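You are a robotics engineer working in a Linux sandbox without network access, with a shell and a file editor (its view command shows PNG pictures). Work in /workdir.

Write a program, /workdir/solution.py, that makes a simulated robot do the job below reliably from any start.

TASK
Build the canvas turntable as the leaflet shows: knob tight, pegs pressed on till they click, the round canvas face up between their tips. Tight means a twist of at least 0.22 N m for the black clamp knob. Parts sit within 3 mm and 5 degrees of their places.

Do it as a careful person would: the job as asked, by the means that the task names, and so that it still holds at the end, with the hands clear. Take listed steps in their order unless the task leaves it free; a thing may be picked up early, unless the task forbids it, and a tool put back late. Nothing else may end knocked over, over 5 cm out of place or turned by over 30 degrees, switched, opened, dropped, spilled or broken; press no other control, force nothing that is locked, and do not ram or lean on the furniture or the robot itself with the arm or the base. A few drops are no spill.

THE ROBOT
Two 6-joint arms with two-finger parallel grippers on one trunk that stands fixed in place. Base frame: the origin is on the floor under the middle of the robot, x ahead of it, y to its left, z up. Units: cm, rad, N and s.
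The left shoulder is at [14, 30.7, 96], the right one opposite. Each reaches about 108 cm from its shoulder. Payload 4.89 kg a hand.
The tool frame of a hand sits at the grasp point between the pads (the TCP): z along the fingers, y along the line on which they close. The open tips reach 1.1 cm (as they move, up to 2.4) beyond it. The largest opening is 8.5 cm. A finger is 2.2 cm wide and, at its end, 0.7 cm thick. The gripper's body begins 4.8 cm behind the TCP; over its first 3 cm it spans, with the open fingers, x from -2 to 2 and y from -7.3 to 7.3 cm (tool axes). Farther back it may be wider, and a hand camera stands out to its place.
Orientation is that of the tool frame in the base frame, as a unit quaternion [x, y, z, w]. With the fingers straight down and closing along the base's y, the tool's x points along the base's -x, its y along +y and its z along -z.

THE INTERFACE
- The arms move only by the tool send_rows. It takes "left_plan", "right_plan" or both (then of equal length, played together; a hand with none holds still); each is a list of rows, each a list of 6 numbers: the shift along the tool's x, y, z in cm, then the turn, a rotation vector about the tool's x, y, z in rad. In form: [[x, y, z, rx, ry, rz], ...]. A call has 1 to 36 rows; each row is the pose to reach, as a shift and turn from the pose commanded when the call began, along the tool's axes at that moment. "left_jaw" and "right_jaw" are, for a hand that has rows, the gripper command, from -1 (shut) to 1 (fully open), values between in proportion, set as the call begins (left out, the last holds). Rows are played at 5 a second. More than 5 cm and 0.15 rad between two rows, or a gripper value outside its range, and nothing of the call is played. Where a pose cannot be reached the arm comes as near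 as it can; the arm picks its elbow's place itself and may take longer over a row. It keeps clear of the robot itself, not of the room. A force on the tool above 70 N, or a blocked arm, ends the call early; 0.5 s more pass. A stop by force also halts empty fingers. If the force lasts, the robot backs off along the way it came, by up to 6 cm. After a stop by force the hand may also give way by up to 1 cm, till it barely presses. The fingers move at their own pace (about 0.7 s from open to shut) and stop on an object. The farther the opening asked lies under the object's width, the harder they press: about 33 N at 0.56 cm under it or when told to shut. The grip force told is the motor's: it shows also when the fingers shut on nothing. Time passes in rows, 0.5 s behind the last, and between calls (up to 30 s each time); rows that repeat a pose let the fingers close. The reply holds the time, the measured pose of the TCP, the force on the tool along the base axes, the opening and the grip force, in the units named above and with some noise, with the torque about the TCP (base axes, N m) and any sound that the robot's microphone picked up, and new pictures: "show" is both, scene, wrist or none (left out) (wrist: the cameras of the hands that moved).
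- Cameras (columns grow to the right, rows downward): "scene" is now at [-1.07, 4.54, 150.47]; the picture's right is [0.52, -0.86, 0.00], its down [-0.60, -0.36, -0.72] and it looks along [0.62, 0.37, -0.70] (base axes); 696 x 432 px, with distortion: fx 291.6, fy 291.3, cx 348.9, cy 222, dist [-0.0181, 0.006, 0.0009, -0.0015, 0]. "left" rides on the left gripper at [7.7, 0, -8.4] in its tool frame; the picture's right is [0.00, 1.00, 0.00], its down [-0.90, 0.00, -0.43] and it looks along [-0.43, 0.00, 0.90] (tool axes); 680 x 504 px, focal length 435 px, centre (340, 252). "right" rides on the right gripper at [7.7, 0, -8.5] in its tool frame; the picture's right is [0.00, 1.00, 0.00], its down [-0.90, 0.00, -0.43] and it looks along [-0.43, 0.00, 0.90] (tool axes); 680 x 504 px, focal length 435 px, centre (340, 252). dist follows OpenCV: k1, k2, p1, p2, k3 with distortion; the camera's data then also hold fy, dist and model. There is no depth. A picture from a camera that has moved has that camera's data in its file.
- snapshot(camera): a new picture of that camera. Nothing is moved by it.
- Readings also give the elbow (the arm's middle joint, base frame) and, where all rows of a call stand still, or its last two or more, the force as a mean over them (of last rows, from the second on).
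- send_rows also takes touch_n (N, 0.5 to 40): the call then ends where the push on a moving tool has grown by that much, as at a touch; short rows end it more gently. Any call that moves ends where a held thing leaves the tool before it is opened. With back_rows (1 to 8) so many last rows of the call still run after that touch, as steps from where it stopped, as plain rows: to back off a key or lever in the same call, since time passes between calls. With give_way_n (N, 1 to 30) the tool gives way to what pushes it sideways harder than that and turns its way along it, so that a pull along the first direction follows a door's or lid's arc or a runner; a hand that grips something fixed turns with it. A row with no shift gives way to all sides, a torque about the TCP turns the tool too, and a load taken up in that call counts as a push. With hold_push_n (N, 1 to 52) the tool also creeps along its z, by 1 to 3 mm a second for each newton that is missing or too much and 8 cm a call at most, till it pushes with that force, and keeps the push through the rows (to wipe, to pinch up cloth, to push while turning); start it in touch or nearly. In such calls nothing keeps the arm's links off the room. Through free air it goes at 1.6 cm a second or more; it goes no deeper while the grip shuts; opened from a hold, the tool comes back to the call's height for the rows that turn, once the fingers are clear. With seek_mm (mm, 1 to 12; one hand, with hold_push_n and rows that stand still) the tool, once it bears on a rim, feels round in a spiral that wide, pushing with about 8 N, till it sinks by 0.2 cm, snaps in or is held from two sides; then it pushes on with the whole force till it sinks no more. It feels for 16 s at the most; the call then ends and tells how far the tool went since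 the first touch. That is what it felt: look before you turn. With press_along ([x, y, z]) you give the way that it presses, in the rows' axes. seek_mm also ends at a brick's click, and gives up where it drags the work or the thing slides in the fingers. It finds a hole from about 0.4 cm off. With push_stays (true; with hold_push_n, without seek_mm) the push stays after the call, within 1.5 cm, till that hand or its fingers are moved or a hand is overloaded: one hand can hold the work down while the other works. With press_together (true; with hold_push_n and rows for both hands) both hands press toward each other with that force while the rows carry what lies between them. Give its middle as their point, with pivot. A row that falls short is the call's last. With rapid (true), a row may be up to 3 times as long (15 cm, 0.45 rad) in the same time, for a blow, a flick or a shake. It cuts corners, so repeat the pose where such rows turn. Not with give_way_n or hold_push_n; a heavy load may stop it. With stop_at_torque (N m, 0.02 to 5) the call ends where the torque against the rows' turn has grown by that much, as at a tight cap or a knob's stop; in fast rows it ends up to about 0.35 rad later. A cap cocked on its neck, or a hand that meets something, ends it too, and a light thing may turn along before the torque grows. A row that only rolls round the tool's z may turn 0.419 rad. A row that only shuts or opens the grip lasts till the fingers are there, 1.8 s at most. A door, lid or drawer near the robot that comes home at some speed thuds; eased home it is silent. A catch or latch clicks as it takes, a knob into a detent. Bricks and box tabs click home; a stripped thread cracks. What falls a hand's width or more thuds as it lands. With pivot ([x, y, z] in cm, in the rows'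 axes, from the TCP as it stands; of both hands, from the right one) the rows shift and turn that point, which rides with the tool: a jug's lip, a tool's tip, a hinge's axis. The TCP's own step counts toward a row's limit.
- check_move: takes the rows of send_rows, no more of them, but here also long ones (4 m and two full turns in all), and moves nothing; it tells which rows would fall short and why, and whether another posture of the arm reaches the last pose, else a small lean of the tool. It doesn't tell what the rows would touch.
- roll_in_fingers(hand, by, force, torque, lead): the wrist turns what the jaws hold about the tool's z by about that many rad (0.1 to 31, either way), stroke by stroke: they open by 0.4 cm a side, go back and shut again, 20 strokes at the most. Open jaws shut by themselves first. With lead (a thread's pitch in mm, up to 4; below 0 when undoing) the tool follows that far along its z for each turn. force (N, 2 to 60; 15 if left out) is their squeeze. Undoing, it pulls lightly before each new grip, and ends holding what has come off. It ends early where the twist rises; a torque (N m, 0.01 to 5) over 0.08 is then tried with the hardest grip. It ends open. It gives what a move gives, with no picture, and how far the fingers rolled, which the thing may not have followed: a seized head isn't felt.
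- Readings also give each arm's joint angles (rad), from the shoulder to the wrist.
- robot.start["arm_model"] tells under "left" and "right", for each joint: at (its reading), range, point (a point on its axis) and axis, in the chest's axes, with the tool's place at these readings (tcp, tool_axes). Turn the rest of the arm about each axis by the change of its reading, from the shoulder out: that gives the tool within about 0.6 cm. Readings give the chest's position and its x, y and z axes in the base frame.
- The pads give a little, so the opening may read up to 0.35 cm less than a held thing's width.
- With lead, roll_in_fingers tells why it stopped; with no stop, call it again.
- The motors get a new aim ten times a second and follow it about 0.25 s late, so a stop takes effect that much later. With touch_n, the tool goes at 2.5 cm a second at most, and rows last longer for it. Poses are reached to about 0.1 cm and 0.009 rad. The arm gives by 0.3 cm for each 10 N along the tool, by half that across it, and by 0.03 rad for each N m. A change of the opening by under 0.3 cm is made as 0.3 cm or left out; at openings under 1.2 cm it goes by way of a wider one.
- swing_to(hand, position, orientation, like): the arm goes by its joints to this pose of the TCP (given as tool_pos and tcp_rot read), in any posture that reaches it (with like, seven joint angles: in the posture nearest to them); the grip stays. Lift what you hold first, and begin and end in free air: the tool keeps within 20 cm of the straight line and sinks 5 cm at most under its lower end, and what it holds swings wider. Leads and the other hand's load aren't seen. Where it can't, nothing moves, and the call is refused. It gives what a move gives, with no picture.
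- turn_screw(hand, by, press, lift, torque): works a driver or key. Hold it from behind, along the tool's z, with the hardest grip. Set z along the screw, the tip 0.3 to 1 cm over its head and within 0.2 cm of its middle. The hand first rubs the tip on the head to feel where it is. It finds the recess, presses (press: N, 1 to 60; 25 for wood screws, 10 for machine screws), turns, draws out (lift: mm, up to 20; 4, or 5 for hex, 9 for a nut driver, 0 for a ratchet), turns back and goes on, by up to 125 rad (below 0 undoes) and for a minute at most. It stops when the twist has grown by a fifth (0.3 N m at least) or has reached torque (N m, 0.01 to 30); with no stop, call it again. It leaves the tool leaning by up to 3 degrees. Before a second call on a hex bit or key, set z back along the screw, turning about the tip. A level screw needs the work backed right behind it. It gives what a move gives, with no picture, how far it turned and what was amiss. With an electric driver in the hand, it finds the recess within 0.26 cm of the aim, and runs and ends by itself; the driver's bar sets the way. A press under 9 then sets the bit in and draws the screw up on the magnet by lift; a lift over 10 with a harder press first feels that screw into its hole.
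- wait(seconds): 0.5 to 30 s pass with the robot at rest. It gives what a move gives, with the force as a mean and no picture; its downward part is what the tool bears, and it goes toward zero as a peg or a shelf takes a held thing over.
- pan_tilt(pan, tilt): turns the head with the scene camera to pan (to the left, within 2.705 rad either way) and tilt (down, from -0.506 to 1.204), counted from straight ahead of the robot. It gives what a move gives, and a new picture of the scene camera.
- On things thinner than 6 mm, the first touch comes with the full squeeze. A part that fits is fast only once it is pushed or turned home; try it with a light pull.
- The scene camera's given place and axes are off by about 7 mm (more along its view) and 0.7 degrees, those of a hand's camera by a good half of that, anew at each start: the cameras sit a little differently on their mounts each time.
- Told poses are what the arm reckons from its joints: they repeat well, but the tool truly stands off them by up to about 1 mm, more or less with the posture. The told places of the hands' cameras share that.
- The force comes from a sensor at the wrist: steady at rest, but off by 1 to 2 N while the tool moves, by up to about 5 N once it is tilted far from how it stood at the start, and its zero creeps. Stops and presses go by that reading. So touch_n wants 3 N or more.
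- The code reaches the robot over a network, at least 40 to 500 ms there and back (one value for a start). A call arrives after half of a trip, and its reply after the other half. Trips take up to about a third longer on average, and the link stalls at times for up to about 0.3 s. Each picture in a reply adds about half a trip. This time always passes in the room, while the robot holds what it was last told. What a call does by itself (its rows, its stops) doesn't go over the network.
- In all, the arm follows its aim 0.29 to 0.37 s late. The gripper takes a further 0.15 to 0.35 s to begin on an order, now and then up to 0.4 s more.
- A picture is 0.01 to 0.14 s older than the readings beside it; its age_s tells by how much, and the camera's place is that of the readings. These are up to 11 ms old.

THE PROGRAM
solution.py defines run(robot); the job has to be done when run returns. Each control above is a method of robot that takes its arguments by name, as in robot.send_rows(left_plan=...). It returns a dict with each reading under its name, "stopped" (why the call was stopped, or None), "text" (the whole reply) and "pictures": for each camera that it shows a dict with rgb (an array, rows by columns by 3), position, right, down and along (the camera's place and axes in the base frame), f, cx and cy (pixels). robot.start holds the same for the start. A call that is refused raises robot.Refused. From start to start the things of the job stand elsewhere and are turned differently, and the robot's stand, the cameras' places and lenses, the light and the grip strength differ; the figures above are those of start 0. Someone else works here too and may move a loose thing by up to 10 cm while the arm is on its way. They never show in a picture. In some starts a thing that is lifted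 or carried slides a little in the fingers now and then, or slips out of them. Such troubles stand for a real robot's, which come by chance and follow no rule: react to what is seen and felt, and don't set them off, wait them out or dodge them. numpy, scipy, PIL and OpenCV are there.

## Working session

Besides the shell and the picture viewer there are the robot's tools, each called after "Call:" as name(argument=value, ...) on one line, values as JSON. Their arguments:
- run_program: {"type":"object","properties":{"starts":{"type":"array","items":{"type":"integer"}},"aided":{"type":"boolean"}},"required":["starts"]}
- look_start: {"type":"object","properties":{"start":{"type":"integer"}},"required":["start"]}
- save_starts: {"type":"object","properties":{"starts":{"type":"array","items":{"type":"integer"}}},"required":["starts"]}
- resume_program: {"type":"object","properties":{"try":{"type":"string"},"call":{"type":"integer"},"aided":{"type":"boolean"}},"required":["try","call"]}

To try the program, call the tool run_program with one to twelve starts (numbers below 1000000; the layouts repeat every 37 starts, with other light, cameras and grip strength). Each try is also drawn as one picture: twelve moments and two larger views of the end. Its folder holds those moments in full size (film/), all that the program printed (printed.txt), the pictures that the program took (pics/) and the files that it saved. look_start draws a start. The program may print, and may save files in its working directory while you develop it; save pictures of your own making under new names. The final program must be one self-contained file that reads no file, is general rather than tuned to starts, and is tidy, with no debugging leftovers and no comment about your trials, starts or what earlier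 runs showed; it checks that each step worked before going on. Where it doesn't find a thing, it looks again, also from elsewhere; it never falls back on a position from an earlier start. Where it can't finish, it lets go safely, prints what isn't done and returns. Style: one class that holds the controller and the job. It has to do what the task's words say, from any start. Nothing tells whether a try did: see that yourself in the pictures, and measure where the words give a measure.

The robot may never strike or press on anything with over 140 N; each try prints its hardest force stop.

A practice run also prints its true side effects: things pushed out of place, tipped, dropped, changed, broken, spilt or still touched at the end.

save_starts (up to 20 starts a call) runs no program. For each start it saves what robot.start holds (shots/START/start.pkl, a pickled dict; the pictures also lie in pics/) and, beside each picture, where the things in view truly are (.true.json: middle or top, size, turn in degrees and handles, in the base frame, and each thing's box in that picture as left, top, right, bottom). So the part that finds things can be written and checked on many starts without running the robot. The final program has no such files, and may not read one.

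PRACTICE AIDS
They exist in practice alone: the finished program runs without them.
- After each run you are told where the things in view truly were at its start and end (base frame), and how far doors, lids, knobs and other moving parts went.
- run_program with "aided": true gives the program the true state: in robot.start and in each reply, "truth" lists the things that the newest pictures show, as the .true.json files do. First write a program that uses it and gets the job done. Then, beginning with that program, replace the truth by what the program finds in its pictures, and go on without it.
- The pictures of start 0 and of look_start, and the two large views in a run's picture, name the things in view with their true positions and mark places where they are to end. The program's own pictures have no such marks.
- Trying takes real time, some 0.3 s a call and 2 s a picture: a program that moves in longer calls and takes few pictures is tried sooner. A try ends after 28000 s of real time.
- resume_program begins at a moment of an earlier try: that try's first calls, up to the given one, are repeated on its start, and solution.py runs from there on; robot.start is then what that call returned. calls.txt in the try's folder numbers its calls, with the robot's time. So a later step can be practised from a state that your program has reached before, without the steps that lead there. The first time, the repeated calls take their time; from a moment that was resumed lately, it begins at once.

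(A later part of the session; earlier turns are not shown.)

Call:
run_program(starts=[47,51,39,40,41,43,44,45,46,48,49,50], aided=true)

```text
start 47: the program ran to its end; ended at 836 s after 386 calls; force stops 0; side effects: none; picture: runs/014_start47/film.png
truly, at the start (base frame, cm): turntable foot middle [66.3, 48.2, 77.2], turned -68.0 degrees; bronze thrust washer middle [41.5, 81.5, 75.9], turned -45.0 degrees; ball bearing middle [71.4, 32.0, 75.4], turned -43.0 degrees; aluminium platter middle [50.9, 73.5, 78.7], turned -25.0 degrees; purple turntable arm middle [31.1, 70.1, 76.6], turned 45.0 degrees; purple turntable arm middle [34.9, 66.2, 76.6], turned -135.0 degrees; purple turntable arm middle [38.7, 62.4, 76.6], turned -135.0 degrees; purple turntable arm middle [42.5, 58.6, 76.6], turned 45.0 degrees; yellow clamp ring middle [77.1, 26.6, 75.5], turned -43.0 degrees; round blank canvas middle [86.9, 35.3, 79.7], turned -43.0 degrees; black clamp knob middle [83.4, 20.7, 75.8], turned -43.0 degrees; orange canvas peg middle [66.9, 25.9, 77.2], turned -43.0 degrees; orange canvas peg middle [70.9, 22.2, 77.2], turned -43.0 degrees; orange canvas peg middle [74.8, 18.5, 77.2], turned -43.0 degrees; orange canvas peg middle [78.7, 14.8, 77.2], turned -43.0 degrees; arm board middle [42.8, 70.3, 75.4], turned -45.0 degrees
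truly, at the end (base frame, cm): turntable foot middle [66.3, 48.2, 77.2], turned -67.0 degrees; aluminium platter middle [66.3, 48.2, 81.4], turned -37.0 degrees; purple turntable arm middle [61.7, 51.6, 82.1], turned 144.0 degrees; purple turntable arm middle [62.9, 43.7, 82.1], turned -125.0 degrees; round blank canvas middle [66.1, 47.4, 87.2], turned -77.0 degrees; orange canvas peg middle [71.2, 54.8, 84.4], turned -18.0 degrees; orange canvas peg middle [59.7, 53.1, 84.4], turned -31.0 degrees; orange canvas peg middle [61.4, 41.6, 84.4], turned -28.0 degrees; turntable leaflet middle [90.7, 66.0, 87.3], turned -46.0 degrees; canvas board middle [81.7, 29.8, 76.4], turned -43.0 degrees; arm board middle [42.8, 70.4, 75.4], turned -45.0 degrees
truly, parts that move: berry bottle lid turns from 0 (shut) to 150 (open) degrees: 0 at the start, 0 to 0 on the way, 0 at the end; violet bottle lid turns from 0 (shut) to 150 (open) degrees: 0 at the start, 0 to 0 on the way, 0 at the end
washer@36 bearing@56 platter@72 arm@88 arm@104 arm@120 arm@136 ring FAILED@140 ring@158 knob@215 peg@239 peg@297 peg@321 peg@346 canvas FAILED@373 Stopped: the turntable isn't to be seen at rest. Not done: canvas.

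start 51: the program ran to its end; ended at 992 s after 304 calls; force stops 0; side effects: none; picture: runs/014_start51/film.png
truly, at the start (base frame, cm): turntable foot middle [61.7, 45.5, 77.2], turned -40.0 degrees; bronze thrust washer middle [43.5, 80.3, 75.9], turned -47.0 degrees; ball bearing middle [73.5, 34.6, 75.4], turned -49.0 degrees; aluminium platter middle [52.7, 72.1, 78.7], turned -27.0 degrees; purple turntable arm middle [32.7, 69.2, 76.6], turned 43.0 degrees; purple turntable arm middle [36.4, 65.3, 76.6], turned -137.0 degrees; purple turntable arm middle [40.1, 61.3, 76.6], turned -137.0 degrees; purple turntable arm middle [43.8, 57.4, 76.6], turned 43.0 degrees; yellow clamp ring middle [78.6, 28.7, 75.5], turned -49.0 degrees; round blank canvas middle [89.3, 36.2, 79.7], turned -49.0 degrees; black clamp knob middle [84.3, 22.0, 75.8], turned -49.0 degrees; orange canvas peg middle [68.4, 29.0, 77.2], turned -49.0 degrees; orange canvas peg middle [71.9, 24.9, 77.2], turned -49.0 degrees; orange canvas peg middle [75.4, 20.8, 77.2], turned -49.0 degrees; orange canvas peg middle [78.9, 16.7, 77.2], turned -49.0 degrees; arm board middle [44.4, 69.1, 75.4], turned -47.0 degrees
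truly, at the end (base frame, cm): turntable foot middle [59.0, 44.3, 77.2], turned -40.0 degrees; bronze thrust washer middle [59.0, 44.3, 77.2], turned -149.0 degrees; ball bearing middle [73.2, 34.7, 75.4], turned -54.0 degrees; aluminium platter middle [52.7, 72.1, 78.7], turned -27.0 degrees; purple turntable arm middle [32.7, 69.2, 76.6], turned 43.0 degrees; purple turntable arm middle [36.4, 65.3, 76.6], turned -137.0 degrees; yellow clamp ring middle [78.6, 28.7, 75.5], turned -49.0 degrees; round blank canvas middle [89.3, 36.2, 79.7], turned -49.0 degrees; black clamp knob middle [84.3, 22.0, 75.8], turned -49.0 degrees; orange canvas peg middle [68.4, 29.0, 77.2], turned -49.0 degrees; orange canvas peg middle [71.9, 24.9, 77.2], turned -49.0 degrees; orange canvas peg middle [75.4, 20.8, 77.2], turned -49.0 degrees; orange canvas peg middle [78.9, 16.7, 77.2], turned -49.0 degrees; canvas board middle [83.6, 31.3, 76.4], turned -49.0 degrees; turntable leaflet middle [89.1, 68.6, 87.3], turned -46.0 degrees; clean stir stick middle [117.7, 31.4, 83.9], turned -144.0 degrees
washer@36 bearing FAILED@90 bearing FAILED@142 bearing FAILED@195 bearing FAILED@249 bearing FAILED@303 Stopped: the bearing won't go into its place. Not done: bearing, platter, arm, arm, arm, arm, ring, knob, peg, peg, peg, peg, canvas.

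start 39: the program ran to its end; ended at 769 s after 352 calls; force stops 0; side effects: none; picture: runs/014_start39/film.png
truly, at the start (base frame, cm): turntable foot middle [59.4, 48.0, 77.2], turned -76.0 degrees; bronze thrust washer middle [40.8, 81.0, 75.9], turned -41.0 degrees; ball bearing middle [72.8, 32.5, 75.4], turned -45.0 degrees; aluminium platter middle [50.9, 73.8, 78.7], turned -21.0 degrees; purple turntable arm middle [31.3, 68.8, 76.6], turned 49.0 degrees; purple turntable arm middle [35.4, 65.3, 76.6], turned -131.0 degrees; purple turntable arm middle [39.5, 61.7, 76.6], turned -131.0 degrees; purple turntable arm middle [43.6, 58.2, 76.6], turned 49.0 degrees; yellow clamp ring middle [78.4, 27.0, 75.5], turned -45.0 degrees; round blank canvas middle [88.4, 35.3, 79.7], turned -45.0 degrees; black clamp knob middle [84.5, 20.8, 75.8], turned -45.0 degrees; orange canvas peg middle [68.2, 26.6, 77.2], turned -45.0 degrees; orange canvas peg middle [72.0, 22.8, 77.2], turned -45.0 degrees; orange canvas peg middle [75.8, 18.9, 77.2], turned -45.0 degrees; orange canvas peg middle [79.6, 15.1, 77.2], turned -45.0 degrees; arm board middle [43.0, 70.0, 75.4], turned -41.0 degrees
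truly, at the end (base frame, cm): turntable foot middle [59.4, 48.0, 77.2], turned -76.0 degrees; aluminium platter middle [59.4, 48.0, 81.4], turned -8.0 degrees; purple turntable arm middle [53.8, 48.7, 82.1], turned 173.0 degrees; purple turntable arm middle [58.7, 42.4, 82.1], turned -95.0 degrees; purple turntable arm middle [60.1, 53.6, 82.1], turned 82.0 degrees; yellow clamp ring middle [59.4, 47.9, 82.6], turned -20.0 degrees; round blank canvas middle [59.7, 47.6, 87.1], turned -40.0 degrees; orange canvas peg middle [60.5, 56.2, 84.4], turned 9.0 degrees; orange canvas peg middle [51.2, 49.0, 84.4], turned -3.0 degrees; orange canvas peg middle [58.5, 39.8, 84.4], turned 0.0 degrees; canvas board middle [83.1, 30.0, 76.4], turned -45.0 degrees; turntable leaflet middle [87.3, 72.3, 87.3], turned -53.0 degrees; arm board middle [43.0, 70.0, 75.4], turned -41.0 degrees
truly, parts that move: violet bottle lid turns from 0 (shut) to 150 (open) degrees: 0 at the start, 0 to 0 on the way, 0 at the end
washer@39 bearing@58 platter@74 arm@90 arm@106 arm@126 arm@142 ring@158 knob@217 peg@240 peg@263 peg@287 peg@312 canvas FAILED@339 Stopped: the turntable isn't to be seen at rest. Not done: canvas.

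start 40: the program ran to its end; ended at 790 s after 363 calls; force stops 0; side effects: none; picture: runs/014_start40/film.png
truly, at the start (base frame, cm): turntable foot middle [64.7, 47.1, 77.2], turned -64.0 degrees; bronze thrust washer middle [41.2, 81.4, 75.9], turned -40.0 degrees; ball bearing middle [72.3, 33.6, 75.4], turned -49.0 degrees; aluminium platter middle [51.2, 74.3, 78.7], turned -20.0 degrees; purple turntable arm middle [31.8, 69.1, 76.6], turned 50.0 degrees; purple turntable arm middle [35.9, 65.6, 76.6], turned -130.0 degrees; purple turntable arm middle [40.0, 62.2, 76.6], turned -130.0 degrees; purple turntable arm middle [44.2, 58.7, 76.6], turned 50.0 degrees; yellow clamp ring middle [77.4, 27.7, 75.5], turned -49.0 degrees; round blank canvas middle [88.0, 35.4, 79.7], turned -49.0 degrees; black clamp knob middle [83.2, 21.2, 75.8], turned -49.0 degrees; orange canvas peg middle [67.2, 27.9, 77.2], turned -49.0 degrees; orange canvas peg middle [70.8, 23.9, 77.2], turned -49.0 degrees; orange canvas peg middle [74.4, 19.8, 77.2], turned -49.0 degrees; orange canvas peg middle [77.9, 15.8, 77.2], turned -49.0 degrees; arm board middle [43.4, 70.4, 75.4], turned -40.0 degrees
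truly, at the end (base frame, cm): turntable foot middle [64.7, 47.1, 77.2], turned -64.0 degrees; aluminium platter middle [64.7, 47.1, 81.4], turned -35.0 degrees; purple turntable arm middle [60.0, 50.4, 82.1], turned 144.0 degrees; purple turntable arm middle [61.5, 42.5, 82.1], turned -122.0 degrees; purple turntable arm middle [67.9, 51.8, 82.1], turned 55.0 degrees; round blank canvas middle [62.9, 44.5, 85.8], turned -83.0 degrees; orange canvas peg middle [69.4, 53.9, 84.4], turned -23.0 degrees; orange canvas peg middle [57.8, 52.0, 84.4], turned -21.0 degrees; orange canvas peg middle [60.1, 40.3, 84.4], turned -17.0 degrees; orange canvas peg middle [71.3, 42.4, 84.4], turned -29.0 degrees; canvas board middle [82.3, 30.5, 76.4], turned -49.0 degrees; turntable leaflet middle [89.2, 70.5, 87.3], turned -37.0 degrees; arm board middle [43.4, 70.4, 75.4], turned -40.0 degrees
truly, parts that move: teal bottle lid turns from 0 (shut) to 150 (open) degrees: 0 at the start, 0 to 0 on the way, 0 at the end
washer FAILED@29 washer@48 bearing@67 platter@83 arm@99 arm@115 arm@131 arm@147 ring@163 knob@222 peg@248 peg@272 peg@297 peg@323 canvas FAILED@350 Stopped: the turntable isn't to be seen at rest. Not done: canvas.

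start 41: the program ran to its end; ended at 440 s after 154 calls; force stops 0; side effects: none; picture: runs/014_start41/film.png
truly, at the start (base frame, cm): turntable foot middle [59.8, 50.9, 77.2], turned -49.0 degrees; bronze thrust washer middle [42.6, 80.4, 75.9], turned -42.0 degrees; ball bearing middle [71.6, 32.9, 75.4], turned -41.0 degrees; aluminium platter middle [52.4, 73.0, 78.7], turned -22.0 degrees; purple turntable arm middle [32.8, 68.4, 76.6], turned 48.0 degrees; purple turntable arm middle [36.8, 64.8, 76.6], turned -132.0 degrees; purple turntable arm middle [40.8, 61.2, 76.6], turned -132.0 degrees; purple turntable arm middle [44.8, 57.6, 76.6], turned 48.0 degrees; yellow clamp ring middle [77.5, 27.8, 75.5], turned -41.0 degrees; round blank canvas middle [86.9, 36.8, 79.7], turned -41.0 degrees; black clamp knob middle [84.1, 22.1, 75.8], turned -41.0 degrees; orange canvas peg middle [67.4, 26.6, 77.2], turned -41.0 degrees; orange canvas peg middle [71.5, 23.1, 77.2], turned -41.0 degrees; orange canvas peg middle [75.6, 19.5, 77.2], turned -41.0 degrees; orange canvas peg middle [79.6, 16.0, 77.2], turned -41.0 degrees; arm board middle [44.5, 69.3, 75.4], turned -42.0 degrees
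truly, at the end (base frame, cm): turntable foot middle [59.3, 50.2, 77.2], turned -49.0 degrees; bronze thrust washer middle [59.3, 50.3, 77.2], turned -143.0 degrees; ball bearing middle [61.6, 41.5, 74.5], turned -43.0 degrees; aluminium platter middle [52.4, 73.0, 78.7], turned -22.0 degrees; purple turntable arm middle [32.8, 68.4, 76.6], turned 48.0 degrees; purple turntable arm middle [36.8, 64.8, 76.6], turned -132.0 degrees; purple turntable arm middle [40.8, 61.2, 76.6], turned -132.0 degrees; yellow clamp ring middle [77.5, 27.8, 75.5], turned -41.0 degrees; round blank canvas middle [86.9, 36.8, 79.7], turned -41.0 degrees; black clamp knob middle [84.1, 22.1, 75.8], turned -41.0 degrees; orange canvas peg middle [67.4, 26.6, 77.2], turned -41.0 degrees; orange canvas peg middle [71.5, 23.1, 77.2], turned -41.0 degrees; orange canvas peg middle [75.6, 19.5, 77.2], turned -41.0 degrees; orange canvas peg middle [79.6, 16.0, 77.2], turned -41.0 degrees; canvas board middle [82.0, 31.1, 76.4], turned -41.0 degrees; turntable leaflet middle [84.2, 76.0, 87.3], turned -34.0 degrees
washer@38 bearing FAILED@47 bearing FAILED@103  any(self.add_canvas() if name == "canvas" else self.add(name) for _ in range(5)):
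                                                          ~~~~~~~~^^^^^^
  File "solution.py", line 1257, in g
    r = f(self, *a); line = f"{a[0] if a else 'canvas'}{'' if r else ' FAILED'}@{self.robot.n}"; say('=====', line); print(line, end=' ')
  File "solution.py", line 1011, in add
    self.put_back()
    ~~~~~~~~~~~~~^^
  File "solution.py", line 885, in put_back
    self.loose[self.held.name].append(self.held.source)
               ^^^^^^^^^^^^^^
AttributeError: 'NoneType' object has no attribute 'name'

start 43: the program ran to its end; ended at 851 s after 255 calls; force stops 0; side effects: none; picture: runs/014_start43/film.png
truly, at the start (base frame, cm): turntable foot middle [61.7, 54.9, 77.2], turned -71.0 degrees; bronze thrust washer middle [41.5, 81.5, 75.9], turned -45.0 degrees; ball bearing middle [71.6, 32.4, 75.4], turned -41.0 degrees; aluminium platter middle [50.9, 73.5, 78.7], turned -25.0 degrees; purple turntable arm middle [31.0, 70.1, 76.6], turned 45.0 degrees; purple turntable arm middle [34.9, 66.3, 76.6], turned -135.0 degrees; purple turntable arm middle [38.7, 62.4, 76.6], turned -135.0 degrees; purple turntable arm middle [42.5, 58.6, 76.6], turned 45.0 degrees; yellow clamp ring middle [77.5, 27.3, 75.5], turned -41.0 degrees; round blank canvas middle [87.0, 36.2, 79.7], turned -41.0 degrees; black clamp knob middle [84.0, 21.5, 75.8], turned -41.0 degrees; orange canvas peg middle [67.4, 26.2, 77.2], turned -41.0 degrees; orange canvas peg middle [71.4, 22.6, 77.2], turned -41.0 degrees; orange canvas peg middle [75.5, 19.0, 77.2], turned -41.0 degrees; orange canvas peg middle [79.5, 15.5, 77.2], turned -41.0 degrees; arm board middle [42.8, 70.4, 75.4], turned -45.0 degrees
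truly, at the end (base frame, cm): turntable foot middle [61.0, 54.5, 77.2], turned -70.0 degrees; bronze thrust washer middle [61.1, 54.5, 77.2], turned -150.0 degrees; ball bearing middle [76.8, 37.8, 75.4], turned -52.0 degrees; aluminium platter middle [50.8, 73.5, 78.7], turned -25.0 degrees; purple turntable arm middle [31.0, 70.0, 76.6], turned 45.0 degrees; purple turntable arm middle [34.8, 66.2, 76.6], turned -135.0 degrees; yellow clamp ring middle [77.5, 27.3, 75.5], turned -41.0 degrees; round blank canvas middle [87.0, 36.2, 79.7], turned -41.0 degrees; black clamp knob middle [84.0, 21.5, 75.8], turned -41.0 degrees; orange canvas peg middle [67.4, 26.2, 77.2], turned -41.0 degrees; orange canvas peg middle [71.4, 22.6, 77.2], turned -41.0 degrees; orange canvas peg middle [75.5, 19.0, 77.2], turned -41.0 degrees; orange canvas peg middle [79.5, 15.5, 77.2], turned -41.0 degrees; canvas board middle [82.0, 30.6, 76.4], turned -41.0 degrees; turntable leaflet middle [86.6, 73.1, 87.3], turned -43.0 degrees; clean stir stick middle [117.7, 31.4, 83.9], turned -144.0 degrees
washer@36 bearing FAILED@40 bearing FAILED@94 bearing FAILED@149 bearing FAILED@201 bearing FAILED@254 Stopped: the bearing won't go into its place. Not done: bearing, platter, arm, arm, arm, arm, ring, knob, peg, peg, peg, peg, canvas.

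start 44: the program ran to its end; ended at 1127 s after 478 calls; force stops 0; side effects: none; picture: runs/014_start44/film.png
truly, at the start (base frame, cm): turntable foot middle [64.4, 55.0, 77.2], turned -53.0 degrees; bronze thrust washer middle [42.2, 81.4, 75.9], turned -40.0 degrees; ball bearing middle [72.0, 33.2, 75.4], turned -43.0 degrees; aluminium platter middle [52.2, 74.2, 78.7], turned -20.0 degrees; purple turntable arm middle [32.7, 69.1, 76.6], turned 50.0 degrees; purple turntable arm middle [36.8, 65.6, 76.6], turned -130.0 degrees; purple turntable arm middle [40.9, 62.1, 76.6], turned -130.0 degrees; purple turntable arm middle [45.0, 58.6, 76.6], turned 50.0 degrees; yellow clamp ring middle [77.7, 27.9, 75.5], turned -43.0 degrees; round blank canvas middle [87.4, 36.6, 79.7], turned -43.0 degrees; black clamp knob middle [84.1, 22.0, 75.8], turned -43.0 degrees; orange canvas peg middle [67.6, 27.1, 77.2], turned -43.0 degrees; orange canvas peg middle [71.5, 23.4, 77.2], turned -43.0 degrees; orange canvas peg middle [75.5, 19.7, 77.2], turned -43.0 degrees; orange canvas peg middle [79.5, 16.1, 77.2], turned -43.0 degrees; arm board middle [44.3, 70.3, 75.4], turned -40.0 degrees
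truly, at the end (base frame, cm): turntable foot middle [63.8, 54.8, 77.2], turned -53.0 degrees; aluminium platter middle [63.8, 54.9, 81.4], turned -36.0 degrees; purple turntable arm middle [59.2, 58.2, 82.1], turned 144.0 degrees; purple turntable arm middle [60.6, 50.3, 82.1], turned -123.0 degrees; round blank canvas middle [63.5, 54.3, 86.8], turned -75.0 degrees; orange canvas peg middle [68.6, 61.6, 84.4], turned -6.0 degrees; orange canvas peg middle [57.2, 59.7, 84.4], turned -31.0 degrees; orange canvas peg middle [59.2, 48.1, 84.4], turned -34.0 degrees; orange canvas peg middle [70.5, 50.1, 84.4], turned -24.0 degrees; turntable leaflet middle [82.8, 75.9, 87.3], turned -49.0 degrees; arm board middle [44.3, 70.3, 75.4], turned -40.0 degrees; canvas board middle [82.3, 31.1, 76.4], turned -43.0 degrees
truly, parts that move: gold bottle lid turns from 0 (shut) to 150 (open) degrees: 0 at the start, 0 to 0 on the way, 0 at the end; berry bottle lid turns from 0 (shut) to 150 (open) degrees: 0 at the start, 0 to 0 on the way, 0 at the end
washer@39 bearing FAILED@91 bearing FAILED@143 bearing@163 platter@183 arm@199 arm@217 arm@233 arm@249 ring@265 knob@323 peg FAILED@332 peg@358 peg@381 peg FAILED@385 peg@410 peg@438 canvas FAILED@465 Stopped: the turntable isn't to be seen at rest. Not done: canvas.

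start 45: the program ran to its end; ended at 795 s after 349 calls; force stops 0; side effects: none; picture: runs/014_start45/film.png
truly, at the start (base frame, cm): turntable foot middle [66.2, 49.7, 77.2], turned -24.0 degrees; bronze thrust washer middle [42.4, 81.6, 75.9], turned -46.0 degrees; ball bearing middle [72.6, 33.3, 75.4], turned -46.0 degrees; aluminium platter middle [51.8, 73.6, 78.7], turned -26.0 degrees; purple turntable arm middle [31.9, 70.3, 76.6], turned 44.0 degrees; purple turntable arm middle [35.7, 66.4, 76.6], turned -136.0 degrees; purple turntable arm middle [39.4, 62.6, 76.6], turned -136.0 degrees; purple turntable arm middle [43.2, 58.7, 76.6], turned 44.0 degrees; yellow clamp ring middle [78.0, 27.8, 75.5], turned -46.0 degrees; round blank canvas middle [88.2, 36.0, 79.7], turned -46.0 degrees; black clamp knob middle [84.1, 21.5, 75.8], turned -46.0 degrees; orange canvas peg middle [67.8, 27.5, 77.2], turned -46.0 degrees; orange canvas peg middle [71.6, 23.6, 77.2], turned -46.0 degrees; orange canvas peg middle [75.4, 19.7, 77.2], turned -46.0 degrees; orange canvas peg middle [79.2, 15.9, 77.2], turned -46.0 degrees; arm board middle [43.6, 70.4, 75.4], turned -46.0 degrees
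truly, at the end (base frame, cm): turntable foot middle [66.2, 49.7, 77.2], turned -24.0 degrees; aluminium platter middle [66.2, 49.7, 81.4], turned -36.0 degrees; purple turntable arm middle [61.7, 53.1, 82.1], turned 143.0 degrees; purple turntable arm middle [62.9, 45.2, 82.1], turned -124.0 degrees; round blank canvas middle [65.9, 49.3, 86.8], turned -75.0 degrees; orange canvas peg middle [71.1, 56.4, 84.4], turned -21.0 degrees; orange canvas peg middle [59.6, 54.6, 84.4], turned -18.0 degrees; orange canvas peg middle [61.5, 43.1, 84.4], turned -33.0 degrees; orange canvas peg middle [72.8, 44.9, 84.4], turned -27.0 degrees; turntable leaflet middle [82.6, 77.7, 87.3], turned -32.0 degrees; canvas board middle [82.8, 30.7, 76.4], turned -46.0 degrees; arm board middle [43.6, 70.5, 75.4], turned -45.0 degrees
truly, parts that move: berry bottle lid turns from 0 (shut) to 150 (open) degrees: 0 at the start, 0 to 0 on the way, 0 at the end
washer@37 bearing@53 platter@69 arm@85 arm@101 arm@117 arm@133 ring@149 knob@208 peg@233 peg@258 peg@283 peg@309 canvas FAILED@336 Stopped: the turntable isn't to be seen at rest. Not done: canvas.

start 46: the program ran to its end; ended at 829 s after 366 calls; force stops 0; side effects: none; picture: runs/014_start46/film.png
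truly, at the start (base frame, cm): turntable foot middle [59.9, 52.0, 77.2], turned -27.0 degrees; bronze thrust washer middle [41.5, 81.5, 75.9], turned -45.0 degrees; ball bearing middle [72.1, 33.3, 75.4], turned -46.0 degrees; aluminium platter middle [50.9, 73.5, 78.7], turned -25.0 degrees; purple turntable arm middle [31.1, 70.1, 76.6], turned 45.0 degrees; purple turntable arm middle [34.9, 66.2, 76.6], turned -135.0 degrees; purple turntable arm middle [38.7, 62.4, 76.6], turned -135.0 degrees; purple turntable arm middle [42.5, 58.6, 76.6], turned 45.0 degrees; yellow clamp ring middle [77.5, 27.7, 75.5], turned -46.0 degrees; round blank canvas middle [87.7, 35.8, 79.7], turned -46.0 degrees; black clamp knob middle [83.5, 21.4, 75.8], turned -46.0 degrees; orange canvas peg middle [67.3, 27.5, 77.2], turned -46.0 degrees; orange canvas peg middle [71.0, 23.6, 77.2], turned -46.0 degrees; orange canvas peg middle [74.7, 19.7, 77.2], turned -46.0 degrees; orange canvas peg middle [78.5, 15.8, 77.2], turned -46.0 degrees; arm board middle [42.8, 70.3, 75.4], turned -45.0 degrees
truly, at the end (base frame, cm): turntable foot middle [59.9, 52.0, 77.2], turned -27.0 degrees; aluminium platter middle [59.9, 52.1, 81.4], turned -30.0 degrees; purple turntable arm middle [54.9, 55.0, 82.1], turned 149.0 degrees; purple turntable arm middle [57.0, 47.2, 82.1], turned -119.0 degrees; round blank canvas middle [59.7, 51.5, 87.2], turned -71.0 degrees; orange canvas peg middle [64.0, 59.2, 84.4], turned -16.0 degrees; orange canvas peg middle [52.7, 56.3, 84.4], turned -13.0 degrees; orange canvas peg middle [55.8, 45.0, 84.4], turned -27.0 degrees; turntable leaflet middle [92.1, 67.3, 87.3], turned -34.0 degrees; arm board middle [42.8, 70.4, 75.4], turned -45.0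 degrees; canvas board middle [82.3, 30.6, 76.4], turned -46.0 degrees
truly, parts that move: teal bottle lid turns from 0 (shut) to 150 (open) degrees: 0 at the start, 0 to 0 on the way, 0 at the end
washer@36 bearing@52 platter@68 arm@84 arm@102 arm@118 arm@134 ring@150 knob@210 peg@235 peg@270 peg@295 peg FAILED@299 peg@326 canvas FAILED@353 Stopped: the turntable isn't to be seen at rest. Not done: canvas.

start 48: the program ran to its end; ended at 911 s after 302 calls; force stops 0; side effects: none; picture: runs/014_start48/film.png
truly, at the start (base frame, cm): turntable foot middle [59.8, 47.3, 77.2], turned -40.0 degrees; bronze thrust washer middle [42.7, 80.6, 75.9], turned -41.0 degrees; ball bearing middle [73.3, 33.6, 75.4], turned -50.0 degrees; aluminium platter middle [52.6, 73.2, 78.7], turned -21.0 degrees; purple turntable arm middle [32.9, 68.6, 76.6], turned 49.0 degrees; purple turntable arm middle [37.0, 65.0, 76.6], turned -131.0 degrees; purple turntable arm middle [41.0, 61.4, 76.6], turned -131.0 degrees; purple turntable arm middle [45.1, 57.8, 76.6], turned 49.0 degrees; yellow clamp ring middle [78.3, 27.7, 75.5], turned -50.0 degrees; round blank canvas middle [89.0, 35.2, 79.7], turned -50.0 degrees; black clamp knob middle [84.0, 21.1, 75.8], turned -50.0 degrees; orange canvas peg middle [68.1, 28.1, 77.2], turned -50.0 degrees; orange canvas peg middle [71.6, 24.0, 77.2], turned -50.0 degrees; orange canvas peg middle [75.2, 19.9, 77.2], turned -50.0 degrees; orange canvas peg middle [78.7, 15.8, 77.2], turned -50.0 degrees; arm board middle [44.6, 69.6, 75.4], turned -41.0 degrees
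truly, at the end (base frame, cm): turntable foot middle [58.3, 46.6, 77.2], turned -41.0 degrees; bronze thrust washer middle [58.3, 46.6, 77.2], turned -143.0 degrees; ball bearing middle [73.1, 33.9, 75.4], turned -55.0 degrees; aluminium platter middle [52.5, 73.2, 78.7], turned -21.0 degrees; purple turntable arm middle [32.9, 68.5, 76.6], turned 49.0 degrees; yellow clamp ring middle [78.3, 27.7, 75.5], turned -50.0 degrees; round blank canvas middle [89.0, 35.2, 79.7], turned -50.0 degrees; black clamp knob middle [84.0, 21.1, 75.8], turned -50.0 degrees; orange canvas peg middle [68.1, 28.1, 77.2], turned -50.0 degrees; orange canvas peg middle [71.7, 24.0, 77.2], turned -50.0 degrees; orange canvas peg middle [75.2, 19.9, 77.2], turned -50.0 degrees; orange canvas peg middle [78.7, 15.8, 77.2], turned -50.0 degrees; canvas board middle [83.3, 30.4, 76.4], turned -50.0 degrees; turntable leaflet middle [86.5, 70.3, 87.3], turned -44.0 degrees; clean stir stick middle [117.7, 31.4, 83.9], turned -144.0 degrees
washer@37 bearing FAILED@90 bearing FAILED@144 bearing FAILED@196 bearing FAILED@249 bearing FAILED@301 Stopped: the bearing won't go into its place. Not done: bearing, platter, arm, arm, arm, arm, ring, knob, peg, peg, peg, peg, canvas.

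start 49: the program ran to its end; ended at 357 s after 170 calls; force stops 0; side effects: none; picture: runs/014_start49/film.png
truly, at the start (base frame, cm): turntable foot middle [66.5, 47.8, 77.2], turned -56.0 degrees; bronze thrust washer middle [43.6, 80.6, 75.9], turned -45.0 degrees; ball bearing middle [71.0, 31.2, 75.4], turned -43.0 degrees; aluminium platter middle [53.0, 72.6, 78.7], turned -25.0 degrees; purple turntable arm middle [33.1, 69.2, 76.6], turned 45.0 degrees; purple turntable arm middle [36.9, 65.3, 76.6], turned -135.0 degrees; purple turntable arm middle [40.7, 61.5, 76.6], turned -135.0 degrees; purple turntable arm middle [44.5, 57.7, 76.6], turned 45.0 degrees; yellow clamp ring middle [76.6, 25.9, 75.5], turned -43.0 degrees; round blank canvas middle [86.4, 34.5, 79.7], turned -43.0 degrees; black clamp knob middle [83.0, 19.9, 75.8], turned -43.0 degrees; orange canvas peg middle [66.5, 25.1, 77.2], turned -43.0 degrees; orange canvas peg middle [70.4, 21.4, 77.2], turned -43.0 degrees; orange canvas peg middle [74.3, 17.7, 77.2], turned -43.0 degrees; orange canvas peg middle [78.3, 14.0, 77.2], turned -43.0 degrees; arm board middle [44.8, 69.4, 75.4], turned -45.0 degrees
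truly, at the end (base frame, cm): turntable foot middle [66.5, 47.8, 77.2], turned -56.0 degrees; aluminium platter middle [66.6, 47.8, 81.4], turned -34.0 degrees; purple turntable arm middle [71.3, 44.6, 82.1], turned -34.0 degrees; purple turntable arm middle [61.9, 50.9, 82.1], turned 146.0 degrees; purple turntable arm middle [63.4, 43.0, 82.1], turned -124.0 degrees; purple turntable arm middle [69.7, 52.6, 82.1], turned 56.0 degrees; yellow clamp ring middle [83.1, 31.4, 75.5], turned -46.0 degrees; round blank canvas middle [86.4, 34.5, 79.7], turned -43.0 degrees; black clamp knob middle [83.0, 19.9, 75.8], turned -43.0 degrees; orange canvas peg middle [66.5, 25.1, 77.2], turned -43.0 degrees; orange canvas peg middle [70.4, 21.4, 77.2], turned -43.0 degrees; orange canvas peg middle [74.3, 17.7, 77.2], turned -43.0 degrees; orange canvas peg middle [78.3, 14.0, 77.2], turned -43.0 degrees
washer@38 bearing@57 platter@73 arm@89 arm@105 arm@121 arm@137 ring FAILED@141 Stopped: the ring isn't to be found lying flat. Not done: ring, knob, peg, peg, peg, peg, canvas.

start 50: the program ran to its end; ended at 813 s after 358 calls; force stops 0; side effects: none; picture: runs/014_start50/film.png
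truly, at the start (base frame, cm): turntable foot middle [68.0, 53.7, 77.2], turned -52.0 degrees; bronze thrust washer middle [41.5, 81.5, 75.9], turned -45.0 degrees; ball bearing middle [72.1, 33.5, 75.4], turned -46.0 degrees; aluminium platter middle [50.9, 73.5, 78.7], turned -25.0 degrees; purple turntable arm middle [31.1, 70.1, 76.6], turned 45.0 degrees; purple turntable arm middle [34.9, 66.2, 76.6], turned -135.0 degrees; purple turntable arm middle [38.7, 62.4, 76.6], turned -135.0 degrees; purple turntable arm middle [42.5, 58.6, 76.6], turned 45.0 degrees; yellow clamp ring middle [77.5, 27.9, 75.5], turned -46.0 degrees; round blank canvas middle [87.7, 36.0, 79.7], turned -46.0 degrees; black clamp knob middle [83.5, 21.6, 75.8], turned -46.0 degrees; orange canvas peg middle [67.3, 27.7, 77.2], turned -46.0 degrees; orange canvas peg middle [71.0, 23.8, 77.2], turned -46.0 degrees; orange canvas peg middle [74.8, 19.9, 77.2], turned -46.0 degrees; orange canvas peg middle [78.5, 16.0, 77.2], turned -46.0 degrees; arm board middle [42.8, 70.3, 75.4], turned -45.0 degrees
truly, at the end (base frame, cm): turntable foot middle [68.1, 53.7, 77.2], turned -52.0 degrees; aluminium platter middle [68.0, 53.7, 81.4], turned -37.0 degrees; purple turntable arm middle [63.5, 57.1, 82.1], turned 144.0 degrees; purple turntable arm middle [64.7, 49.2, 82.1], turned -124.0 degrees; round blank canvas middle [67.8, 52.9, 87.1], turned -77.0 degrees; orange canvas peg middle [73.0, 60.3, 84.4], turned -22.0 degrees; orange canvas peg middle [61.4, 58.7, 84.4], turned -19.0 degrees; orange canvas peg middle [63.3, 47.1, 84.4], turned -31.0 degrees; orange canvas peg middle [74.6, 48.8, 84.4], turned -29.0 degrees; turntable leaflet middle [84.7, 73.6, 87.3], turned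 -34.0 degrees; canvas board middle [82.3, 30.8, 76.4], turned -46.0 degrees; arm board middle [42.8, 70.4, 75.4], turned -45.0 degrees
truly, parts that move: violet bottle lid turns from 0 (shut) to 150 (open) degrees: 0 at the start, 0 to 0 on the way, 0 at the end; teal bottle lid turns from 0 (shut) to 150 (open) degrees: 0 at the start, 0 to 0 on the way, 0 at the end
washer@41 bearing@57 platter@78 arm@94 arm@110 arm@126 arm@142 ring@158 knob FAILED@162 knob@222 peg@247 peg@270 peg@294 peg@318 canvas FAILED@345 Stopped: the turntable isn't to be seen at rest. Not done: canvas.
```

```bash
cd /workdir && for s in 47 39 40 45 46 49 50; do echo == $s; awk '/===== washer@/{f=1} f{print} /===== bearing/{if(f) exit}' runs/014_start$s/trace.txt | grep "^#.*insert" | grep -v "LOOK\|travel" | cut -c1-150; done; for s in 51 48; do echo == $s; awk '/===== washer@/{f=1} f{print} /===== bearing/{if(f) exit}' runs/014_start$s/trace.txt | grep -v "LOOK\|travel" | sed -n '8,24p' | cut -c1-230; done
```

```text
== 47
#47 t102.2 move<insert<add n5 {'touch_n': 8} l[66.4, 48.17, 83.45] F[-0.1, 0.2, 0.3] Mz0.0 w3.07 j7 -0.319
#49 t105.6 insert<add n24 {'touch_n': 4} l[66.43, 48.08, 82.71] F[-0.2, -0.2, 0.8] Mz0.0 w3.07 j7 -0.319 stopped in row 12 (left hand): the force on t
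#50 t107.5 push<insert<add n5 {'hold_push_n': 5} l[66.43, 48.08, 82.71] F[-1.3, -0.4, 5.1] Mz0.0 w3.07 j7 -0.319
#51 t109.3 push<insert<add n5 {'hold_push_n': 10} l[66.44, 48.1, 82.5] F[-2.2, -0.5, 9.2] Mz0.0 w3.07 j7 -0.319
#52 t126.3 push<insert<add n5 {'hold_push_n': 10, 'seek_mm': 2} l[66.35, 48.13, 82.18] F[7.8, -6.7, 9.3] Mz0.08 w3.07 j7 -0.337 the left tool went sin
#53 t132.9 push<insert<add n5 {'hold_push_n': 10, 'seek_mm': 4} l[66.44, 48.03, 79.91] F[0.3, -1.0, 1.7] Mz-0.01 w3.07 j7 -0.379 the left tool went si
== 39
#50 t107.5 move<insert<add n5 {'touch_n': 8} l[59.42, 48.02, 83.44] F[1.0, 0.4, 0.3] Mz0.0 w3.19 j7 -0.37
#52 t110.6 insert<add n24 {'touch_n': 4} l[59.49, 47.96, 82.77] F[0.4, 0.5, 0.3] Mz-0.01 w3.19 j7 -0.368 stopped in row 11 (left hand): the force on t
#53 t112.3 push<insert<add n5 {'hold_push_n': 5} l[59.49, 47.96, 82.76] F[-0.7, 0.2, 5.0] Mz0.0 w3.19 j7 -0.368
#54 t114.0 push<insert<add n5 {'hold_push_n': 10} l[59.48, 47.97, 82.73] F[-1.8, -0.2, 9.5] Mz0.0 w3.19 j7 -0.368
#55 t118.3 push<insert<add n5 {'hold_push_n': 10, 'seek_mm': 2} l[59.39, 47.98, 79.89] F[0.0, 0.7, 0.8] Mz0.01 w3.19 j7 -0.375 the left tool went sinc
== 40
#59 t124.1 move<insert<add n5 {'touch_n': 8} l[64.91, 47.07, 83.39] F[0.3, 0.1, -0.3] Mz0.01 w3.17 j7 -0.309
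#61 t127.7 insert<add n24 {'touch_n': 4} l[64.82, 47.1, 82.7] F[0.5, -0.1, 0.5] Mz0.02 w3.17 j7 -0.311 stopped in row 12 (left hand): the force on the
#62 t129.6 push<insert<add n5 {'hold_push_n': 5} l[64.82, 47.1, 82.7] F[-0.7, -0.2, 5.0] Mz0.01 w3.17 j7 -0.311
#63 t131.5 push<insert<add n5 {'hold_push_n': 10} l[64.86, 47.11, 82.57] F[-0.9, -0.2, 8.0] Mz0.01 w3.17 j7 -0.311
#64 t147.0 push<insert<add n5 {'hold_push_n': 10, 'seek_mm': 2} l[64.83, 47.12, 79.85] F[-0.1, -0.1, 0.5] Mz0.01 w3.12 j7 -0.318 the left tool went si
== 45
#48 t103.7 move<insert<add n5 {'touch_n': 8} l[66.3, 49.7, 83.44] F[0.3, -0.1, -0.1] Mz-0.02 w3.15 j7 -0.354
#50 t109.8 insert<add n24 {'touch_n': 4} l[66.4, 49.67, 79.91] F[0.4, 0.5, 1.6] Mz-0.02 w3.15 j7 -0.353 stopped in row 24 (left hand): the force on th
== 46
#47 t105.3 move<insert<add n5 {'touch_n': 8} l[59.99, 51.99, 83.37] F[0.3, 0.3, -0.3] Mz0.0 w3.17 j7 -0.428
#49 t111.4 insert<add n24 {'touch_n': 4} l[60.03, 52.02, 79.92] F[0.0, 0.1, 1.6] Mz0.0 w3.17 j7 -0.429 stopped in row 24 (left hand): the force on the
== 49
#49 t108.2 move<insert<add n5 {'touch_n': 8} l[66.49, 47.87, 83.49] F[0.1, 0.3, 0.4] Mz0.02 w3.09 j7 -0.328
#51 t111.7 insert<add n24 {'touch_n': 4} l[66.47, 47.86, 82.71] F[-0.2, 0.0, 0.7] Mz-0.01 w3.09 j7 -0.328 stopped in row 11 (left hand): the force on 
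#52 t113.6 push<insert<add n5 {'hold_push_n': 5} l[66.46, 47.87, 82.27] F[0.3, 0.6, 0.8] Mz-0.01 w3.09 j7 -0.328
#53 t115.5 push<insert<add n5 {'hold_push_n': 10} l[66.5, 47.87, 80.72] F[0.1, 0.4, 0.6] Mz0.01 w3.09 j7 -0.328
#54 t122.0 push<insert<add n5 {'hold_push_n': 10, 'seek_mm': 2} l[66.42, 47.78, 79.89] F[1.3, 1.3, 1.7] Mz-0.01 w3.09 j7 -0.333 the left tool went sin
== 50
#52 t123.4 move<insert<add n5 {'touch_n': 8} l[68.13, 53.65, 83.49] F[-0.4, -0.5, -0.1] Mz0.01 w3.17 j7 -0.403
#54 t129.8 insert<add n24 {'touch_n': 4} l[68.1, 53.66, 79.94] F[0.2, 0.0, 1.1] Mz0.0 w3.17 j7 -0.405 stopped in row 24 (left hand): the force on the 
== 51
    measure_grip (~) -> True sup [0.81 0.82] grip [-0.06 -0.01  2.49] tilt [-0.1  0.2] at [64.6  45.46 87.44] true ([64.4, 45.4, 88.0], -40.0, 1)
    follow (~) -> True sup [0.89] P[61.84 45.53 74.  ] yaw0.0 tilt0.0 true [([61.7, 45.5, 77.2], -40.0, 0)] 
    target (~ (bearing 3.40 0.00 0.00)) -> P[61.84 45.53 77.4 ] yaw0.0 tilt0.0 sup [] 
#47 t109.8 move<insert<add n5 {'touch_n': 8} l[61.84, 45.56, 83.49] F[0.1, 0.1, -0.2] Mz0.0 w3.17 j7 -0.307
    measure_grip (~) -> True sup [0.79 0.81] grip [-0.06 -0.01  2.49] tilt [-0.1  0.2] at [61.86 45.61 81.01] true ([61.7, 45.5, 81.5], -40.0, 0)
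#49 t113.3 insert<add n24 {'touch_n': 4} l[61.85, 45.46, 82.65] F[-0.1, -0.5, 0.4] Mz0.02 w3.17 j7 -0.305 stopped in row 10 (left hand): the force on the tool changed by as much as was asked; the commanded pose now l
#50 t115.3 push<insert<add n5 {'hold_push_n': 5} l[61.86, 45.46, 82.64] F[-1.2, -0.9, 4.8] Mz0.02 w3.17 j7 -0.305
#51 t117.3 push<insert<add n5 {'hold_push_n': 10} l[61.92, 45.48, 82.52] F[-1.2, -0.2, 7.6] Mz0.02 w3.17 j7 -0.305
#52 t123.4 push<insert<add n5 {'hold_push_n': 10, 'seek_mm': 2} l[61.77, 45.56, 82.39] F[1.0, -0.6, 0.7] Mz0.0 w3.13 j7 -0.298 the left tool went since the first touch: [-0.13, 0.1, -0.12] stopped in row 5 (left hand): it sank and
#53 t129.5 push<insert<add n5 {'hold_push_n': 10, 'seek_mm': 4} l[61.77, 45.48, 82.33] F[0.2, 0.4, 0.2] Mz0.02 w3.13 j7 -0.291 the left tool went since the first touch: [-0.01, -0.1, -0.06] stopped in row 5 (left hand): it sank an
    insert ((bearing 3.40 0.00 0.00)) -> False sup [0.82 0.89 0.79 0.81] 79.84
#54 t131.4 move<add n5  l[61.78, 45.41, 85.34] F[0.5, -0.5, -1.2] Mz0.01 w3.13 j7 -0.291
    measure_grip (~) -> True sup [0.8  0.83] grip [-0.09 -0.01  2.49] tilt [-0.1  0.2] at [64.63 45.55 87.44] true ([64.4, 45.5, 88.0], -43.0, 1)
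    follow (~) -> True sup [0.88] P[61.85 45.5  74.  ] yaw0.0 tilt0.0 true [([61.7, 45.5, 77.2], -40.0, 0)] 
    target (~ (bearing 3.40 0.00 0.00)) -> P[61.85 45.5  77.4 ] yaw0.0 tilt0.0 sup [] 
#57 t138.2 move<insert<add n5 {'touch_n': 8} l[61.73, 45.5, 83.48] F[-0.1, -0.5, -0.5] Mz0.02 w3.13 j7 -0.312
    measure_grip (~) -> True sup [0.76 0.81] grip [-0.1  -0.01  2.49] tilt [-0.1  0.2] at [61.8  45.53 80.95] true ([61.6, 45.5, 81.5], -44.0, 1)
== 48
    measure_grip (~) -> True sup [0.84 0.85] grip [-0.04  0.09  2.62] tilt [-0.  -0.2] at [62.67 47.61 87.28] true ([62.5, 47.5, 87.8], -40.0, 0)
    follow (~) -> True sup [0.87] P[59.96 47.5  74.  ] yaw0.0 tilt0.0 true [([59.8, 47.3, 77.2], -40.0, 0)] 
    target (~ (bearing 3.40 0.00 0.00)) -> P[59.96 47.5  77.4 ] yaw0.0 tilt0.0 sup [] 
#48 t95.2 move<insert<add n5 {'touch_n': 8} l[59.96, 47.43, 83.57] F[0.1, -0.1, -0.3] Mz-0.01 w3.16 j7 -0.353
    measure_grip (~) -> True sup [0.83 0.85] grip [-0.04  0.08  2.62] tilt [-0.  -0.2] at [60.03 47.52 80.96] true ([59.8, 47.4, 81.5], -40.0, 1)
#50 t98.3 insert<add n24 {'touch_n': 4} l[59.9, 47.37, 82.81] F[0.2, 0.1, 0.5] Mz-0.01 w3.16 j7 -0.353 stopped in row 12 (left hand): the force on the tool changed by as much as was asked; the commanded pose now l
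#51 t100.0 push<insert<add n5 {'hold_push_n': 5} l[59.9, 47.37, 82.81] F[-0.8, -0.3, 5.0] Mz0.02 w3.16 j7 -0.353
#52 t101.8 push<insert<add n5 {'hold_push_n': 10} l[59.94, 47.36, 82.62] F[-0.1, 1.1, 8.6] Mz0.0 w3.16 j7 -0.353
#53 t115.9 push<insert<add n5 {'hold_push_n': 10, 'seek_mm': 2} l[60.0, 47.33, 82.31] F[0.6, 0.0, 0.2] Mz-0.11 w3.13 j7 -0.37 the left tool went since the first touch: [0.08, -0.04, -0.28] stopped in row 5 (left hand): it sank and
#54 t121.7 push<insert<add n5 {'hold_push_n': 10, 'seek_mm': 4} l[59.89, 47.41, 82.3] F[0.7, -0.8, 0.1] Mz-0.03 w3.13 j7 -0.339 the left tool went since the first touch: [-0.11, 0.07, -0.03] stopped in row 5 (left hand): it sank a
    insert ((bearing 3.40 0.00 0.00)) -> False sup [0.85 0.87 0.83 0.85] 79.68
#55 t123.4 move<add n5  l[59.89, 47.42, 85.31] F[0.4, -0.3, -1.0] Mz-0.02 w3.13 j7 -0.34
    measure_grip (~) -> True sup [0.84 0.86] grip [-0.08  0.09  2.62] tilt [-0.  -0.2] at [62.72 47.54 87.37] true ([62.5, 47.4, 87.9], -43.0, 0)
    follow (~) -> True sup [0.89] P[59.93 47.48 74.  ] yaw0.0 tilt0.0 true [([59.8, 47.3, 77.2], -40.0, 0)] 
    target (~ (bearing 3.40 0.00 0.00)) -> P[59.93 47.48 77.4 ] yaw0.0 tilt0.0 sup [] 
#58 t129.2 move<insert<add n5 {'touch_n': 8} l[59.8, 47.45, 83.57] F[0.5, 0.3, -0.4] Mz0.0 w3.13 j7 -0.354
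    measure_grip (~) -> True sup [0.83 0.85] grip [-0.08  0.09  2.62] tilt [-0.  -0.2] at [59.89 47.53 80.91] true ([59.7, 47.4, 81.4], -43.0, 0)
```

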